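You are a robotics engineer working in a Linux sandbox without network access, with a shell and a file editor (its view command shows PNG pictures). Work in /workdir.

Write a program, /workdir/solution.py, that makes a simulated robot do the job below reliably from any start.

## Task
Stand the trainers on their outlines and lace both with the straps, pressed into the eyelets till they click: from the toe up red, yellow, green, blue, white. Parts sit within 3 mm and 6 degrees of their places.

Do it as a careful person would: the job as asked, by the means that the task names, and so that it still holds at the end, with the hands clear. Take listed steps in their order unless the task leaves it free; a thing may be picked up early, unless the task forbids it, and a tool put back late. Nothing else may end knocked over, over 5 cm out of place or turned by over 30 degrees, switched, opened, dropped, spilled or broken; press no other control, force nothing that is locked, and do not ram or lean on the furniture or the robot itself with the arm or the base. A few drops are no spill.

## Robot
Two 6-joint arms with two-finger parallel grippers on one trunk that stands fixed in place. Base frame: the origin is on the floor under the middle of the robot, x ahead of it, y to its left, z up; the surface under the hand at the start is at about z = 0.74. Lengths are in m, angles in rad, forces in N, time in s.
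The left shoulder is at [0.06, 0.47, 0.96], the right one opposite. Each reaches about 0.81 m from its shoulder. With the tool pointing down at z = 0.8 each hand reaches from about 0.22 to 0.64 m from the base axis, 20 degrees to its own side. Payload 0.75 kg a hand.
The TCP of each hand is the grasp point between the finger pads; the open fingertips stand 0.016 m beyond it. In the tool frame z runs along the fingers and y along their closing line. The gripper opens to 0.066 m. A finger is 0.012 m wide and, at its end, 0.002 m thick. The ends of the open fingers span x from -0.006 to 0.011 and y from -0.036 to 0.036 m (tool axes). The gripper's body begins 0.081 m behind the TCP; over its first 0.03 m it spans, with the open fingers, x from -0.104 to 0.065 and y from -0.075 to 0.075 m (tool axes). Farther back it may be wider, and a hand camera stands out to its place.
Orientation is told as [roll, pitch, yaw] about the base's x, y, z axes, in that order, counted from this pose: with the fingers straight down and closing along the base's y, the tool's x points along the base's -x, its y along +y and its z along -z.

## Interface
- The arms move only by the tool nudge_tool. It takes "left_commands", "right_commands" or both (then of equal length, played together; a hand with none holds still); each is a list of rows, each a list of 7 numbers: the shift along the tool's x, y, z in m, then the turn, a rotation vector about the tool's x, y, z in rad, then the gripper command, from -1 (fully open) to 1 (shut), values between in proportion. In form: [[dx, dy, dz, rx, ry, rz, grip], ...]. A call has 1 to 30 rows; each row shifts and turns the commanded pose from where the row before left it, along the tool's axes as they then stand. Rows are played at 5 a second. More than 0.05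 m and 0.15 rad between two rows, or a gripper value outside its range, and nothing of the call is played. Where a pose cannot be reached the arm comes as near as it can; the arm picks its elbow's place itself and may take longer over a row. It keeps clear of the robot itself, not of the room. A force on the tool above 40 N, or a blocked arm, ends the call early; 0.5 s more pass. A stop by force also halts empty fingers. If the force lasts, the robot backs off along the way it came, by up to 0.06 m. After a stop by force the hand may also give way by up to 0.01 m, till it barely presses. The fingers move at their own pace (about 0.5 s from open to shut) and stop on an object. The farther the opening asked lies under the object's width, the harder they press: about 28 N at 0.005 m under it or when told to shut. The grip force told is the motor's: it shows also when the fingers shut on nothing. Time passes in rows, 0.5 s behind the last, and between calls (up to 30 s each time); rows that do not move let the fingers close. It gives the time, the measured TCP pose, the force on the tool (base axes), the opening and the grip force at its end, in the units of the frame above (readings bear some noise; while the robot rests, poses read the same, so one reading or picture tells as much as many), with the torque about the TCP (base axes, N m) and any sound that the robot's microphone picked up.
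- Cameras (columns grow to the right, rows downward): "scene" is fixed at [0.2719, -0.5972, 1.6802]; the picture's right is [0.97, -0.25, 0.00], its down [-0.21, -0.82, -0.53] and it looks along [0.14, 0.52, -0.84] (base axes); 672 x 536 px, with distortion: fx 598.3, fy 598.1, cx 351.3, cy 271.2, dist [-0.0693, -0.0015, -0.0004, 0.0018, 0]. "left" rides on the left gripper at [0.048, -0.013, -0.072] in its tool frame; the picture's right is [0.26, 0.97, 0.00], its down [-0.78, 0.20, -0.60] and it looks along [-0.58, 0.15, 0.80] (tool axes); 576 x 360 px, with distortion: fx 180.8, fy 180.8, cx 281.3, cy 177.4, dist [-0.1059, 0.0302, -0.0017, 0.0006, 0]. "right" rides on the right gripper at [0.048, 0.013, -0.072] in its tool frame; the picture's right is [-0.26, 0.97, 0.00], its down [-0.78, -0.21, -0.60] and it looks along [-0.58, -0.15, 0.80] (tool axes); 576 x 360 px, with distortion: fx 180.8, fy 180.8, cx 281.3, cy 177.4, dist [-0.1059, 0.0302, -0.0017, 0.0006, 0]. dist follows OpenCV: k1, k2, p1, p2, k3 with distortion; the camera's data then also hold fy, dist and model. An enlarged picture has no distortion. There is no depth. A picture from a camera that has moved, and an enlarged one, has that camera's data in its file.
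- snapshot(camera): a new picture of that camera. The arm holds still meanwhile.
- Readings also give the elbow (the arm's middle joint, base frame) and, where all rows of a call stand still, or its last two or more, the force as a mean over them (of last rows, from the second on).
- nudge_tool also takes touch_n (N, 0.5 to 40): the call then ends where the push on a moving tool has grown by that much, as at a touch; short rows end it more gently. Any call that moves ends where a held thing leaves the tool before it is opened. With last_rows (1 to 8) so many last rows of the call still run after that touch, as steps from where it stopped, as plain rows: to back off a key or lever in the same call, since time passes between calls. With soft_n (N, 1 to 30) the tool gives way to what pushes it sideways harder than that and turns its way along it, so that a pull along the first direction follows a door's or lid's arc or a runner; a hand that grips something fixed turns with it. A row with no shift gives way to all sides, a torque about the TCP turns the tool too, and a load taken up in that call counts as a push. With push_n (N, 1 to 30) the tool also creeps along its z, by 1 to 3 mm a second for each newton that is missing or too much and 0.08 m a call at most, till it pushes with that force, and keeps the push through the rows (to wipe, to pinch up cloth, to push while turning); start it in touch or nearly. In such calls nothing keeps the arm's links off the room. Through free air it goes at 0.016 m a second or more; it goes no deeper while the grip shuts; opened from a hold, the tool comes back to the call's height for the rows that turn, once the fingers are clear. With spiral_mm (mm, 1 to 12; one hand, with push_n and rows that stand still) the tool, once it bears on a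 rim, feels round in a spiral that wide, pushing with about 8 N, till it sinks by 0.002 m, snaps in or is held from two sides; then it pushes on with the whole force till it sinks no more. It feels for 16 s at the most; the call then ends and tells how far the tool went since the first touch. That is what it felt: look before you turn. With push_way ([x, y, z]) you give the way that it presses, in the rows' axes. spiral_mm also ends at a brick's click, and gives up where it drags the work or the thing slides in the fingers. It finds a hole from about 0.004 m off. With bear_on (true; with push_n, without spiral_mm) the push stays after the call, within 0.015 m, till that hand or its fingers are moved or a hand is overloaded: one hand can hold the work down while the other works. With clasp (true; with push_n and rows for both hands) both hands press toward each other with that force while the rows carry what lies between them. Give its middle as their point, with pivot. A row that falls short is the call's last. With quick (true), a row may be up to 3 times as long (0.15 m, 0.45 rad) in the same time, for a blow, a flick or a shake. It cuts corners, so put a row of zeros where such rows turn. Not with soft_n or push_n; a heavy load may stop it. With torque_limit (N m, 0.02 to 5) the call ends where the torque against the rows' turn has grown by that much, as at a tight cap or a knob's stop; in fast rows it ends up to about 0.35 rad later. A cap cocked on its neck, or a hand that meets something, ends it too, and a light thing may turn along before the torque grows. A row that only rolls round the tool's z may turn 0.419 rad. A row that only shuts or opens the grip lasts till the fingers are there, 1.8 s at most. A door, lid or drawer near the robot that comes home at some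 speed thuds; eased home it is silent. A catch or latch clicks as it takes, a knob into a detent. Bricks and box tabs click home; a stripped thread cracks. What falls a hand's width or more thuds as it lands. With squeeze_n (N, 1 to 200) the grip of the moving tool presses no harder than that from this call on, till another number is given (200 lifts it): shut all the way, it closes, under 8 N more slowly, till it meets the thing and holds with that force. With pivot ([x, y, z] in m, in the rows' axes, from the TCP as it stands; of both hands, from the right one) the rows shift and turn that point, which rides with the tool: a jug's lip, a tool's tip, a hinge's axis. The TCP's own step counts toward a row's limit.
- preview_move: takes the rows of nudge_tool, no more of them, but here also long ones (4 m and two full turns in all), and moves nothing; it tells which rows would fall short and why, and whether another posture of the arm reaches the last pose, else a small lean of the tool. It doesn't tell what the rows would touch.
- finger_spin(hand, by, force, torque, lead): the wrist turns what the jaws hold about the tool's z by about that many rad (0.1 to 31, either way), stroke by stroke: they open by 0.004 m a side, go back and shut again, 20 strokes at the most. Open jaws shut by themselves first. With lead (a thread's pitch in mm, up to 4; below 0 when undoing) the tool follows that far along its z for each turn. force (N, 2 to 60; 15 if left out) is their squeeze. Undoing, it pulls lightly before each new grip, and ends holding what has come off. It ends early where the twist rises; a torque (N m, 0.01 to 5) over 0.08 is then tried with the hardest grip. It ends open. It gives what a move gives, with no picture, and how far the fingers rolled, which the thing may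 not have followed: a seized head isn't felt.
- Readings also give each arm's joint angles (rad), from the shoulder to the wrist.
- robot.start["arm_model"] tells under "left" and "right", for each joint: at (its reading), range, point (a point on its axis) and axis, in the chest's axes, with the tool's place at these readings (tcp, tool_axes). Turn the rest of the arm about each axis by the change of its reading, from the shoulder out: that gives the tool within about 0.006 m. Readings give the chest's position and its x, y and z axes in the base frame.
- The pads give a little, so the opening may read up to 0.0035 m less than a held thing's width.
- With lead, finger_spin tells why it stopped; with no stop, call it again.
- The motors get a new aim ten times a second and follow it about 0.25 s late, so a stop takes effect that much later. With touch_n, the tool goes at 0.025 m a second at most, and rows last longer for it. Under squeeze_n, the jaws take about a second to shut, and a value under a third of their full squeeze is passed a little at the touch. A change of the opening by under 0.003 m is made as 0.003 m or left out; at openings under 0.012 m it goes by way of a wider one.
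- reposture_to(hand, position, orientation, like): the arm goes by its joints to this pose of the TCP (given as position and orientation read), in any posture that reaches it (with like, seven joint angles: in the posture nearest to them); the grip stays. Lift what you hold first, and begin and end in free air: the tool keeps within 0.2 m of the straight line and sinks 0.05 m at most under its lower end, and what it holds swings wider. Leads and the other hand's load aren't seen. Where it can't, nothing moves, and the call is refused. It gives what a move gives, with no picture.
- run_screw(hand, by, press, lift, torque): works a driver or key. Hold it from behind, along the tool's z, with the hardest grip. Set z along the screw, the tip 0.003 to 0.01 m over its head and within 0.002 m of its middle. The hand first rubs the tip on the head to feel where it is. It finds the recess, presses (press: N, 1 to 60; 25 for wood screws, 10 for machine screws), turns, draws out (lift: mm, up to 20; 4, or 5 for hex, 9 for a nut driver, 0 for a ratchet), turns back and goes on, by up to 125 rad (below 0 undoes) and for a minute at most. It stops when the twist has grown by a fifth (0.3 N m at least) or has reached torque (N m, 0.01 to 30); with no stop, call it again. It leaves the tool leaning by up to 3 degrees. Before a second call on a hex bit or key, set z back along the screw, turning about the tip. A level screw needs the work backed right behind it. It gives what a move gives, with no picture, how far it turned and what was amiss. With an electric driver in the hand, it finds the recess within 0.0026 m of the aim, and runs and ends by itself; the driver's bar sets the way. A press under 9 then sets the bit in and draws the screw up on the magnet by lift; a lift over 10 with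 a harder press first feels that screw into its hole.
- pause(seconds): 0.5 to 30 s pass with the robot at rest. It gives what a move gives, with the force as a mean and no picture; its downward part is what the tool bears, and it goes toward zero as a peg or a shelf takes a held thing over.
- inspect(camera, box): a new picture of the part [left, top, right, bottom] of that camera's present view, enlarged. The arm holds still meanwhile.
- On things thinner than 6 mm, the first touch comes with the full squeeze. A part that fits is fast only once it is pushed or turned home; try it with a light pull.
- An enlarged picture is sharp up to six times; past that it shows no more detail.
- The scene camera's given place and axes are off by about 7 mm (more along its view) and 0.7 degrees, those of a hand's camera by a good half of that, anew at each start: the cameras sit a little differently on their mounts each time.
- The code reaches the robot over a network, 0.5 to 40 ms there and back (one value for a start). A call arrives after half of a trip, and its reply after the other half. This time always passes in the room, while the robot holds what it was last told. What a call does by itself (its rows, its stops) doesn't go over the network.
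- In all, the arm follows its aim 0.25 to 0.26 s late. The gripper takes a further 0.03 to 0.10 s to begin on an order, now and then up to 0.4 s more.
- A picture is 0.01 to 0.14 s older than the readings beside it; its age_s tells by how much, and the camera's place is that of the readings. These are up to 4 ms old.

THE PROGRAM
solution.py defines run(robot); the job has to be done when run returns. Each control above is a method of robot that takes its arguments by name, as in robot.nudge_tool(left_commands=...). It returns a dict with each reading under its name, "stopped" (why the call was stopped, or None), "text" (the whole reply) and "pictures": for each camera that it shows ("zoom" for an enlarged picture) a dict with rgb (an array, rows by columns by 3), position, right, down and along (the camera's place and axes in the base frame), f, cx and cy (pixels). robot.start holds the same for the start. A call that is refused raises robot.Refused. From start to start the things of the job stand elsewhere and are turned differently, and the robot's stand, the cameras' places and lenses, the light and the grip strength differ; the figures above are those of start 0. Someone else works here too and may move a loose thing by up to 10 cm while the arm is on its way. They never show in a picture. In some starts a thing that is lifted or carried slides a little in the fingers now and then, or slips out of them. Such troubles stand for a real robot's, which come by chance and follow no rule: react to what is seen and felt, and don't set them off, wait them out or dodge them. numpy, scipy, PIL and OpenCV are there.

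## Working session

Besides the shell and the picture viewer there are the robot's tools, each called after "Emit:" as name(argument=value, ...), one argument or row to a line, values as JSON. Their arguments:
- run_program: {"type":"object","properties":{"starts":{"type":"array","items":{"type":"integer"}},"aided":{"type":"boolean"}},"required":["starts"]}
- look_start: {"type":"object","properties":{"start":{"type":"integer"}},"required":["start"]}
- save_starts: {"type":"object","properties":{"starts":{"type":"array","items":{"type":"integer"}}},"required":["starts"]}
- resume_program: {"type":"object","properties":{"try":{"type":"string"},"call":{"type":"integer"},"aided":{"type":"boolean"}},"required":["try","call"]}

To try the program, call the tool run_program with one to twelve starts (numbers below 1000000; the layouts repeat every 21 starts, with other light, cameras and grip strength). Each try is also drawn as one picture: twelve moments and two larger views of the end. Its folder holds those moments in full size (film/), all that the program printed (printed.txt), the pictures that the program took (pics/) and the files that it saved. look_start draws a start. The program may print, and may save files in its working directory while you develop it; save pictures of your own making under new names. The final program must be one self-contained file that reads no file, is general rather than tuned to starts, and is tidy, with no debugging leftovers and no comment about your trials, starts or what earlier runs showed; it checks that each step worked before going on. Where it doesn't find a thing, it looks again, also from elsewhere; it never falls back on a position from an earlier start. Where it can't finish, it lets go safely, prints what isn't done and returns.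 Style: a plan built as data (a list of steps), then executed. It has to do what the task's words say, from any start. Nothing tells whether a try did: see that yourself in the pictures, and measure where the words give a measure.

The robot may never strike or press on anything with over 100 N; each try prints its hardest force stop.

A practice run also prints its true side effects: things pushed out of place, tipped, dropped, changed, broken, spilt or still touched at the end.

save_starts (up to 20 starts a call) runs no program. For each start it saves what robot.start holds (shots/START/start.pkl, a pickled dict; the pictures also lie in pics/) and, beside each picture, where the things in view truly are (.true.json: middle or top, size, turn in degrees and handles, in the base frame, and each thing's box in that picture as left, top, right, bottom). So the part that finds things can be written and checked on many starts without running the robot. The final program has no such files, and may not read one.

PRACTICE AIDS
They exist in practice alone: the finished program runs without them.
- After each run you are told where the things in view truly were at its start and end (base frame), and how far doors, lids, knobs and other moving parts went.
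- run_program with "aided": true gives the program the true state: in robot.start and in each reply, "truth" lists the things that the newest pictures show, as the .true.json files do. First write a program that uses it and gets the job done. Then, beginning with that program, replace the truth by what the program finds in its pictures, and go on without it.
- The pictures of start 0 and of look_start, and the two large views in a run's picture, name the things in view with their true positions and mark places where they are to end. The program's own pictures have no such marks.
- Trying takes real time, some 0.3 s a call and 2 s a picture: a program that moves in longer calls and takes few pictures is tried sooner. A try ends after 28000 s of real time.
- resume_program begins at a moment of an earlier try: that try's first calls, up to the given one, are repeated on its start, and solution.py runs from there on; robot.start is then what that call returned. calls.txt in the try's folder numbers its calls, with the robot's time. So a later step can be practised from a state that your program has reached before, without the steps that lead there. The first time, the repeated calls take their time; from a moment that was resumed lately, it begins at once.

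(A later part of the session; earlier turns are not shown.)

View /workdir/tmp/a.jpg

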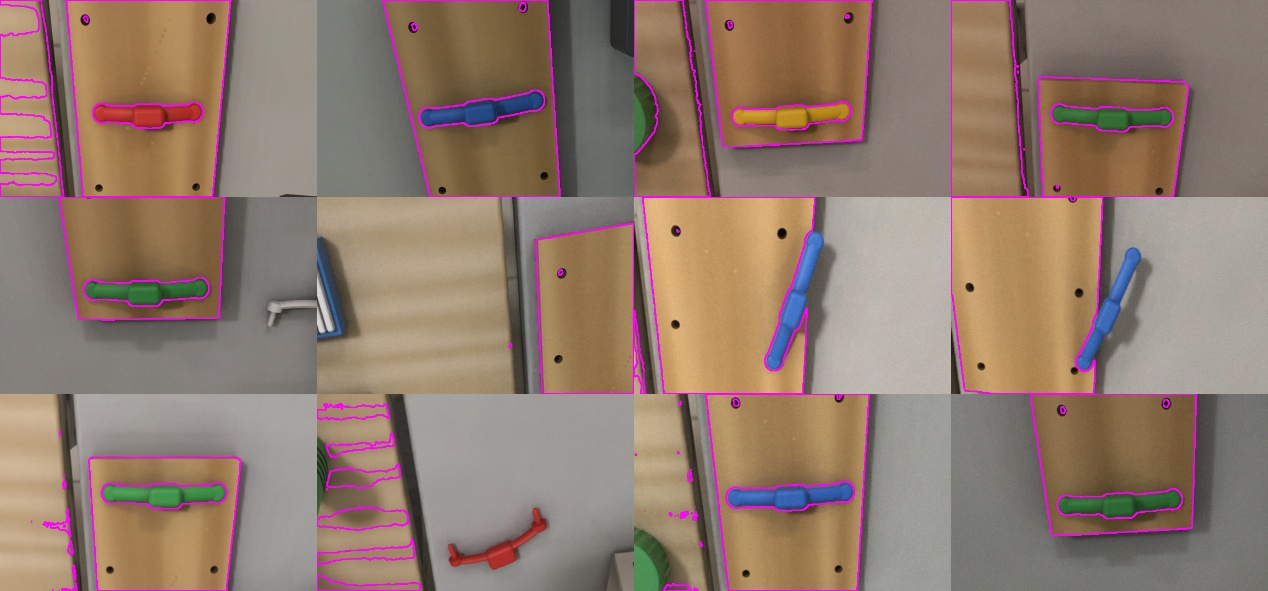

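```bash
cd /workdir; wc -l src/*.py; cat src/10_geometry.py src/20_shapes.py src/30_vision.py
```

```text
  105 src/10_geometry.py
  171 src/20_shapes.py
  262 src/30_vision.py
  311 src/40_arm.py
   46 src/50_calibration.py
  111 src/60_spotting.py
  171 src/70_trainer.py
   53 src/75_grasps.py
  302 src/80_strap.py
   40 src/90_main.py
 1572 total
"""Stand two trainers on their outlines and lace them with press-in straps.

Every part is found by fitting its outline to enlarged pictures, so that it is
known relative to the fingers that are about to touch it.  Lengths are in
metres unless a name or a factor MM says otherwise.
"""
import re

import cv2
import numpy as np
from scipy.interpolate import CubicSpline
from scipy.optimize import least_squares
from scipy.spatial.transform import Rotation

MM = 0.001
DEG = np.pi / 180
X, Y, Z = np.eye(3)
TABLE = 0.74
WORKSPACE = np.array([[0.18, -0.5, TABLE], [0.82, 0.58, TABLE + 0.03]])
CLEAR = TABLE + 0.175


class Failed(Exception):
    """A step did not work."""


# ---------------------------------------------------------------- geometry

def unit(v):
    v = np.asarray(v, float)
    return v / np.linalg.norm(v, axis=-1, keepdims=True)


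def rot(vector):
    return cv2.Rodrigues(np.asarray(vector, float))[0]


def rotvec(matrix):
    return Rotation.from_matrix(matrix[:3, :3]).as_rotvec()


def pose(rotation=None, place=None):
    out = np.eye(4)
    if rotation is not None:
        out[:3, :3] = rotation
    if place is not None:
        out[:3, 3] = place
    return out


def shift(vector):
    return pose(None, vector)


def step(six):
    """The pose for a shift and a rotation vector."""
    return pose(rot(six[3:]), six[:3])


def between(a, b):
    """Shift and rotation vector that lead from pose a to pose b, in a's axes."""
    d = inverse(a) @ b
    return np.r_[d[:3, 3], rotvec(d)]


def inverse(m):
    return pose(m[:3, :3].T, -m[:3, :3].T @ m[:3, 3])


def carry(m, points):
    return np.asarray(points) @ m[:3, :3].T + m[:3, 3]


def frame(z, y, place):
    """The pose with this z axis whose y axis is as near to y as it can be."""
    z = unit(z)
    y = unit(y - z * np.dot(y, z))
    return pose(np.c_[np.cross(y, z), y, z], place)


def flat(x, y, z, yaw):
    return pose(rot(Z * yaw), [x, y, z])


def yaw_of(m):
    return np.arctan2(m[1, 0], m[0, 0])


def heading(azimuth):
    return np.array([np.cos(azimuth), np.sin(azimuth), 0.0])


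def downward(tilt, azimuth):
    """The direction that points down and leans by tilt toward azimuth."""
    return np.sin(tilt) * heading(azimuth) - np.cos(tilt) * Z


def gap(a, b):
    return np.linalg.norm(a[:3, 3] - b[:3, 3])


def angle(a, b):
    return np.linalg.norm(rotvec(a[:3, :3].T @ b[:3, :3]))


# ------------------------------------------------------------------ shapes
# Strap axes: x along it, z up (the pins point down), origin midway between
# the undersides of its two heads.  Trainer axes: x from toe to heel, origin
# under its middle.  Tip axes: the tool's, origin midway between the fingertips.

COLOURS = ("red", "yellow", "green", "blue", "white")
PIN_SPAN = dict(zip(COLOURS, np.array([48.55, 53.1, 54.8, 56.5, 59.5]) * MM))
PIN_LENGTH = 8.5 * MM
BLOCK_HALF = np.array([7.94, 4.47, 5.39]) * MM
BLOCK = np.array([0, 0, 9.56]) * MM
EYELETS = np.array([
    [[-33.30, -24.46, 80.59], [-33.29, 24.09, 80.59]],
    [[-17.40, -27.20, 89.41], [-17.40, 25.91, 89.41]],
    [[-1.55, -28.22, 98.26], [-1.55, 26.57, 98.26]],
    [[14.32, -29.06, 107.10], [14.32, 27.43, 107.10]],
    [[30.38, -30.57, 114.70], [30.38, 28.95, 114.70]]]) * MM
EYELET_SLOPES = np.array([30, 30, 30, 30, 20]) * DEG
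SEAT_HEIGHT = 2.9 * MM
BOARD = TABLE + 0.0125
RACK = TABLE + 0.014
OUTLINES_APART = 0.136
TIP = shift([0.0025, 0, 0.016])
FULL_OPENING = 0.066


def circle(count):
    t = np.linspace(0, 2 * np.pi, count, endpoint=False)
    return np.c_[np.cos(t), np.sin(t), np.zeros(count)]


class Solid:
    """A union of convex lumps, seen by its silhouette."""

    def __init__(self, lumps, shown=None):
        self.lumps = lumps
        self.points = np.vstack(lumps)
        self.shown = shown

    def hulls(self, picture, where):
        for lump in self.lumps:
            uv = picture.project(carry(where, lump))
            order = cv2.convexHull(uv.astype(np.float32), returnPoints=False)[:, 0]
            yield lump[order], uv[order]

    def outline(self, picture, where, spacing=4.0):
        """Points on the silhouette and its outward normals in the picture."""
        points, normals, owners, sides = [], [], [], []
        for k, (corners, uv) in enumerate(self.hulls(picture, where)):
            edge = np.roll(uv, -1, 0) - uv
            length = np.linalg.norm(edge, axis=1) + 1e-9
            out = np.c_[edge[:, 1], -edge[:, 0]] / length[:, None]
            out *= np.sign((out * (uv - uv.mean(0))).sum())
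            sides.append((out, (out * uv).sum(1)))
            run = np.r_[0, np.cumsum(length)]
            at = np.arange(spacing / 2, run[-1], spacing)
            i = np.searchsorted(run, at) - 1
            part = ((at - run[i]) / length[i])[:, None]
            points.append(corners[i] * (1 - part) + np.roll(corners, -1, 0)[i] * part)
            normals.append(out[i])
            owners.append(np.full(len(i), k))
        points, normals, owners = map(np.concatenate, (points, normals, owners))
        probes = picture.project(carry(where, points)) + 1.5 * normals
        keep = self.shown(points) if self.shown else np.ones(len(points), bool)
        for k, (out, offset) in enumerate(sides):
            keep &= (owners == k) | ((probes @ out.T - offset).max(1) > 0)
        return points[keep], normals[keep]

    def mask(self, picture, where):
        out = np.zeros(picture.rgb.shape[:2], np.uint8)
        for _, uv in self.hulls(picture, where):
            corners = np.round(np.clip(uv, -8000, 8000) * 8).astype(np.int32)
            cv2.fillConvexPoly(out, corners, 1, shift=3)
        return out


def strap_solid(colour):
    half, ring = PIN_SPAN[colour] / 2, circle(16)
    t = np.linspace(0, np.pi / 2, 4)
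    ball = np.array([[np.cos(a) * np.cos(b), np.cos(a) * np.sin(b), np.sin(a)]
                     for a in t for b in t])
    corner = BLOCK_HALF + (ball - 1) * 2.4 * MM
    lumps = [BLOCK + np.vstack([corner * [i, j, k]
                                for i in (-1, 1) for j in (-1, 1) for k in (-1, 1)])]
    for end in (-1, 1):
        for profile in ([(3.9, 0), (3.9, 3.04), (3.06, 3.88)],
                        [(1.44, 0), (1.44, -6.9), (0.6, -8.5)]):
            lumps.append(np.vstack([(ring * r + Z * z) * MM + X * end * half
                                    for r, z in profile]))
        cuts = [X * end * x + MM * (ring[:, [2, 0, 1]] * [0, 3.23, 1.7]
                                    + Z * (7.11 - 5.05 * (x / half) ** 1.94))
                for x in np.linspace(7 * MM, half - 2 * MM, 4)]
        lumps += [np.vstack(cuts[i:i + 2]) for i in range(3)]
    return Solid(lumps)


STRAPS = {colour: strap_solid(colour) for colour in COLOURS}
SEATED = {colour: Solid(solid.lumps, lambda points: points[:, 2] > -MM) for colour, solid in STRAPS.items()}


def finger_solid(opening, length=0.022):
    lumps = [np.array([[x, side * (opening / 2 + y), -back]
                       for back in (0, length)
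                       for x, skew in ((4.95 * MM + 0.199 * back, 0.028),
                                       (-4.95 * MM - 0.339 * back, -0.028))
                       for y in (0.089 * back - 0.09 * MM, 1.48 * MM + (0.408 + skew) * back)])
             for side in (-1, 1)]
    return Solid(lumps, lambda points: points[:, 2] > 0.002 - length)


def lattice(low, high, spacing):
    """Points that fill a box."""
    axes = [np.linspace(a, b, int((b - a) / spacing) + 2) for a, b in zip(low, high)]
    return np.stack(np.meshgrid(*axes), -1).reshape(-1, len(axes))


HAND = MM * np.vstack([lattice(low, high, 16) for low, high in (
    ([-22, -75, -120], [22, 75, -97]),
    ([-107, -24, -150], [-30, 24, -97]),
    ([30, -28, -110], [63, 28, -88]),
    ([-35, -40, -220], [35, 40, -120]))])


class Eyelets:
    """The metal rings of one trainer, seen by their inner and outer edges."""

    RADIUS, WIRE = 3.45 * MM, 0.7 * MM

    def __init__(self, mirrored):
        self.pairs = EYELETS * [1, -1 if mirrored else 1, 1]
        self.points = self.pairs.reshape(-1, 3)

    def rings(self):
        """For each ring: its middle, its axis and its spokes."""
        for pair, slope in zip(self.pairs, EYELET_SLOPES):
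            for middle in pair:
                lean = rot(-Y * slope) @ rot(-X * np.sign(middle[1]) * 7.5 * DEG)
                yield middle, lean[:, 2], self.RADIUS * circle(14) @ lean.T

    def outline(self, picture, where):
        eye = carry(inverse(where), picture.pose[:3, 3])
        points, outward = [], []
        for middle, axis, spokes in self.rings():
            across = unit(np.cross(np.cross(axis, spokes), middle + spokes - eye))
            for sign in (1, -1):
                points.append(middle + spokes + sign * self.WIRE * across)
                outward.append(sign * across)
        points, outward = np.vstack(points), np.vstack(outward)
        uv = picture.project(carry(where, points))
        return points, unit(picture.project(carry(where, points + outward * 1e-4)) - uv)


class Outline:
    """A sole's outline painted on the board, in the axes of the trainer that belongs there."""

    SIDES = [-1.7, 18.5, 35.8, 40.0, 38.2, 34.8, 40.2, 49.8, 52.4, 49.9, 41.5, 28.0, 10.8,
             -8.0, -26.5, -41.2, -50.3, -52.4, -47.6, -42.5, -42.9, -44.0, -39.4, -22.1, -1.7]

    def __init__(self, mirrored):
        side = CubicSpline(np.linspace(0, 2 * np.pi, len(self.SIDES)), self.SIDES, bc_type="periodic")
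        t = np.linspace(0, 2 * np.pi, 160, endpoint=False)
        mirror = [1, -1 if mirrored else 1, 1]
        self.points = np.c_[148.0 * np.cos(t), side(t), 0 * t] * mirror * MM
        self.outward = unit(np.c_[side(t, 1), 148.0 * np.sin(t), 0 * t]) * mirror

    def outline(self, picture, where):
        along = np.cross(Z, self.outward)
        uv, beside, out = (picture.project(carry(where, self.points + 1e-4 * way))
                           for way in (0, along, self.outward))
        normals = unit(beside - uv)[:, ::-1] * [1, -1]
        return self.points, normals * np.sign((normals * (out - uv)).sum(1))[:, None]

# ------------------------------------------------------------------ vision

def blur(image, sigma):
    return cv2.GaussianBlur(image, (0, 0), sigma)


def camera_pose(data):
    u, _, v = np.linalg.svd(np.c_[data["right"], data["down"], data["along"]])
    return pose(u @ v, data["position"])


class Picture:
    """An enlarged picture, which has no distortion, and where it was taken from."""

    def __init__(self, data, where, joints=None):
        self.rgb = data["rgb"]
        self.f = data["f"]
        self.centre = np.array([data["cx"], data["cy"]])
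        self.size = np.array(self.rgb.shape[1::-1])
        self.pose = where
        self.joints = joints
        self.hidden = np.zeros(self.rgb.shape[:2], np.uint8)
        self.layers = {}

    def local(self, points):
        return (np.asarray(points) - self.pose[:3, 3]) @ self.pose[:3, :3]

    def project(self, points):
        p = self.local(points)
        return p[..., :2] / np.maximum(p[..., 2:], 1e-3) * self.f + self.centre

    def on_level(self, uv, height):
        """Where the rays through these pixels meet the level at this height."""
        xy = (np.asarray(uv, float) - self.centre) / self.f
        rays = np.c_[xy, np.ones(len(xy))] @ self.pose[:3, :3].T
        return self.pose[:3, 3] + rays * ((height - self.pose[2, 3]) / rays[:, 2])[:, None]

    def pixels_per_metre(self, point):
        return self.f / self.local(point)[2]

    def shows(self, uv):
        inside = (uv > 2).all(-1) & (uv < self.size - 3).all(-1)
        i = np.clip(uv, 0, self.size - 1).astype(int)
        return inside & (self.hidden[i[..., 1], i[..., 0]] == 0)

    def hide(self, solid, where, margin=3):
        grown = cv2.dilate(solid.mask(self, where), np.ones((2 * margin + 1,) * 2, np.uint8))
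        self.hidden = self.hidden | grown

    def layer(self, name):
        """A grey picture that is high where the pixels look like the named stuff."""
        if name not in self.layers:
            r, g, b = cv2.split(blur(self.rgb.astype(np.float32), 0.7))
            total = (r + g + b + 60) / 2
            self.layers[name] = {
                "red": lambda: (r - 1.5 * g + 0.5 * b) / total,
                "yellow": lambda: ((r + g) / 2 - b) / total,
                "green": lambda: (g - (r + b) / 2) / total,
                "blue": lambda: (b - r) / total,
                "white": lambda: (np.minimum(np.minimum(r, g), b) - 1.5 * np.maximum(r - b - total / 8, 0)) / 255,
                "metal": lambda: np.minimum(np.minimum(r, g), b) / 255,
                "finger": lambda: -np.minimum(np.maximum(np.maximum(r, g), b), 130) / 255,
                "paint": lambda: (b - r) / total,
            }[name]()
        return self.layers[name]


def sample(layer, uv):
    uv = uv.astype(np.float32)
    return cv2.remap(layer, uv[..., 0], uv[..., 1], cv2.INTER_LINEAR,
                     borderMode=cv2.BORDER_REPLICATE)


def nearest_edges(layer, uv, normals, reach, shaded):
    """How far along each normal the layer falls off most steeply, and how steeply.

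    A shaded thing may also be darker than what lies behind it.
    """
    s = np.arange(-np.ceil(reach) - 1, np.ceil(reach) + 2)
    values = sample(layer, uv[:, None] + s[None, :, None] * normals[:, None])
    fall, s = values[:, :-2] - values[:, 2:], s[1:-1]
    if shaded:
        fall = np.maximum(fall, -0.8 * fall)
    k = np.clip((fall * np.exp(-(s / reach) ** 2)).argmax(1), 1, len(s) - 2)
    before, peak, after = (fall[np.arange(len(k)), k + d] for d in (-1, 0, 1))
    fine = (after - before) / (2 * np.maximum(2 * peak - before - after, 1e-6))
    return s[k] + np.clip(fine, -1, 1), peak


class Fit:
    """A shape's pose, refined from a guess by the edges in one picture.

    spread: how far the guess may be off, as shifts and turns in the shape's axes.
    reach: how far from the guess an edge is looked for at first.
    """

    def __init__(self, picture, shape, stuff, guess, spread, reach, contrast=0.02):
        self.picture, self.pose = picture, guess
        self.support, self.count, self.information = 0.0, 0, np.zeros((6, 6))
        stiffness = 1 / np.asarray(spread, float) ** 2
        layer = picture.layer(stuff)
        first = reach * picture.pixels_per_metre(carry(guess, shape.points.mean(0)))
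        reaches = [r for r in first * 0.62 ** np.arange(8) if r > 3.5] + [3.5, 3, 3]
        for r in reaches:
            points, normals = shape.outline(picture, self.pose)
            uv = picture.project(carry(self.pose, points))
            seen = picture.shows(uv)
            if seen.sum() < 12:
                return
            points, normals, uv = points[seen], normals[seen], uv[seen]
            along, steep = nearest_edges(blur(layer, r / 10) if r > 8 else layer, uv, normals, r,
                                         stuff == "white")
            targets = uv + normals * along[:, None]
            clear = np.clip(steep / max(np.percentile(steep, 60), 1e-4), 0, 1) ** 2
            scale = max(r / 4, 0.7)
            for _ in range(3):
                world = carry(self.pose, points)
                miss = ((picture.project(world) - targets) * normals).sum(1)
                p = picture.local(world)
                pull = np.c_[normals, -(normals * p[:, :2]).sum(1) / p[:, 2]] * picture.f / p[:, 2:]
                pull = pull @ picture.pose[:3, :3].T @ self.pose[:3, :3]
                slope = np.c_[pull, np.cross(points, pull)]
                weight = clear / (scale ** 2 + miss ** 2) / 4
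                self.information = slope.T @ (slope * weight[:, None])
                self.pose = self.pose @ step(-np.linalg.solve(
                    self.information + np.diag(stiffness),
                    slope.T @ (weight * miss) + stiffness * between(guess, self.pose)))
        tangents = normals[:, ::-1] * [1, -1]
        askew = abs(sample(layer, (targets + tangents)[None]) - sample(layer, (targets - tangents)[None]))[0]
        agree = (abs(miss) < 1.3) & (steep > contrast) & (askew < 0.7 * steep)
        self.support, self.count = agree.mean(), int(agree.sum())


def spread(shifts, turns):
    """Six uncertainties from millimetres and degrees, each one number or three."""
    return np.r_[np.broadcast_to(shifts, 3) * MM, np.broadcast_to(turns, 3) * DEG]


def slide(picture, solid, stuff, where, reach, part=None):
    """The shift in pixels, up to reach, that best lays a silhouette on the picture."""
    scale = picture.pixels_per_metre(carry(where, solid.points.mean(0)))
    fine, wide = max(0.4 * MM * scale, 1), 1.8 * MM * scale
    mask = solid.mask(picture, where).astype(np.float32)
    pattern = blur(mask, fine) - blur(mask, wide)
    if part is not None:
        pattern *= part
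    layer = picture.layer(stuff)
    pad = int(reach * scale)
    seen = (picture.hidden == 0).astype(np.float32)
    detail = seen * (blur(layer, fine) - blur(layer * seen, wide) / (blur(seen, wide) + 1e-3))
    detail = cv2.copyMakeBorder(detail, *[pad] * 4, cv2.BORDER_CONSTANT, value=0)
    _, score, _, at = cv2.minMaxLoc(cv2.matchTemplate(detail, pattern, cv2.TM_CCORR))
    return np.array(at, float) - pad, score / max((pattern ** 2).sum(), 1e-6)


def bright_rings(picture, diameter):
    """Middles of the bright rings of about this many pixels that lie on black."""
    layer = picture.layer("metal")
    size = int(diameter) | 1
    ridges = cv2.morphologyEx(layer, cv2.MORPH_TOPHAT, np.ones((size, size), np.uint8))
    bright = ((ridges > 0.13) & (layer - ridges < 0.27)).astype(np.uint8)
    _, labels, stats, _ = cv2.connectedComponentsWithStats(bright)
    found = []
    for x, y, w, h, _ in stats[1:]:
        if 0.55 * diameter < max(w, h) < 1.9 * diameter and min(w, h) > 0.25 * diameter:
            middle = np.array([x + (w - 1) / 2, y + (h - 1) / 2])
            if layer[int(middle[1] + 0.5), int(middle[0] + 0.5)] < 0.75 * layer[y:y + h, x:x + w].max():
                found.append(middle)
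    return np.array(found).reshape(-1, 2)


def spot_eyelets(picture, eyelets, near, radius):
    """Roughly, the pose of a trainer whose eyelets lie within radius of a point."""
    model, floor = eyelets.points, near[2] - eyelets.points[:, 2].mean()
    uv = bright_rings(picture, 8.3 * MM * picture.pixels_per_metre(near))
    uv = uv[np.linalg.norm(picture.on_level(uv, near[2]) - near, axis=1) < radius]
    if len(uv) < 6:
        return None
    places = np.array([picture.on_level(uv, floor + point[2])[:, :2] for point in model])
    best, best_score = None, 5.0
    for a, b in ((0, 6), (1, 7), (2, 8), (3, 9), (0, 1), (4, 5), (8, 9)):
        span = (model[b] - model[a])[:2]
        seen = places[b][None] - places[a][:, None]
        fitting = abs(np.linalg.norm(seen, axis=2) / np.linalg.norm(span) - 1) < 0.15
        for i, j in zip(*np.nonzero(fitting)):
            yaw = np.arctan2(*seen[i, j][::-1]) - np.arctan2(*span[::-1])
            middle = places[a, i] + places[b, j] - (rot(Z * yaw) @ (model[a] + model[b]))[:2]
            guess = flat(*middle / 2, floor, yaw)
            misses = np.linalg.norm(places - carry(guess, model)[:, None, :2], axis=2)
            score = np.exp(-(misses.min(1) / (6 * MM)) ** 2).sum()
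            if score > best_score:
                best, best_score = guess, score
    return best


def fit_eyelets(picture, eyelets, guess, doubt, reach=6 * MM):
    """Fit a trainer by its rings, each sought within reach of where the guess has it."""
    layer, middles, targets = picture.layer("metal"), [], []
    for middle, _, spokes in eyelets.rings():
        scale = picture.pixels_per_metre(carry(guess, middle))
        shifts = scale * lattice([-reach] * 2, [reach] * 2, 0.4 * MM)[:, None]
        inner, wire, outer = (picture.project(carry(guess, middle + k * spokes)) + shifts
                              for k in (0.45, 1, 1.55))
        ridge = sample(layer, wire) - np.maximum(sample(layer, inner), sample(layer, outer))
        score = (np.clip(ridge, -0.05, 0.15) * picture.shows(wire)).mean(1)
        if score.max() > 0.05:
            middles.append(middle)
            targets.append(picture.project(carry(guess, middle))
                           + shifts[score > 0.93 * score.max(), 0].mean(0))
    centre = shift(eyelets.points.mean(0))

    def residuals(six):
        seen = picture.project(carry(guess @ centre @ step(six) @ inverse(centre), middles))
        return np.r_[(seen - targets).ravel() / (0.3 * MM * scale), six / doubt]

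    if middles:
        six = least_squares(residuals, np.zeros(6), x_scale=0.01, loss="soft_l1").x
        six = least_squares(residuals, six, x_scale=0.01, loss="cauchy").x
        guess = guess @ centre @ step(six) @ inverse(centre)
    return Fit(picture, eyelets, "metal", guess, doubt, 0.8 * MM)


def find_eyelets(picture, eyelets, near, radius):
    """The pose of a trainer near a point; the rows look alike, so their neighbours are tried too."""
    guess = spot_eyelets(picture, eyelets, near, radius)
    if guess is None:
        return None
    row = (eyelets.pairs[2] - eyelets.pairs[1]).mean(0)
    fits = [fit_eyelets(picture, eyelets, guess @ shift(k * row), spread(15, 8), 8 * MM)
            for k in (0, -1, 1)]
    return max(fits, key=lambda fit: fit.count).pose


class Map:
    """A level of the room seen from above, redrawn from a picture."""

    def __init__(self, picture, low, high, height, spacing):
        self.picture, self.low, self.spacing = picture, np.array(low[:2]), spacing
        x, y = np.meshgrid(*(np.arange(a, b, spacing) for a, b in zip(low[:2], high[:2])))
        self.points = np.stack([x, y, np.full_like(x, height)], -1)
        self.uv = picture.project(self.points)

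    def layer(self, name):
        fine = self.spacing * self.picture.pixels_per_metre(self.points.mean((0, 1)))
        return sample(blur(self.picture.layer(name), 0.3 * fine), self.uv)


def spot_board(picture):
    """Roughly, the pose of the point midway between the two outlines."""
    seen = Map(picture, *WORKSPACE, BOARD, 3 * MM)
    paint, best = np.clip(seen.layer("paint"), -0.35, 0), (0.4, None)
    for yaw in np.arange(-20, 21, 2.5) * DEG:
        pattern = np.zeros((89, 109), np.uint8)
        for side in (-1, 1):
            points = (Outline(side > 0).points + Y * side * OUTLINES_APART / 2) @ rot(Z * yaw).T
            cv2.fillPoly(pattern, [np.round(points[:, :2] / seen.spacing + [54, 44]).astype(int)], 1)
        match = cv2.matchTemplate(paint, pattern.astype(np.float32), cv2.TM_CCOEFF_NORMED)
        _, score, _, (column, row) = cv2.minMaxLoc(match)
        if score > best[0]:
            best = score, flat(*seen.points[row + 44, column + 54], yaw)
    return best[1]
```

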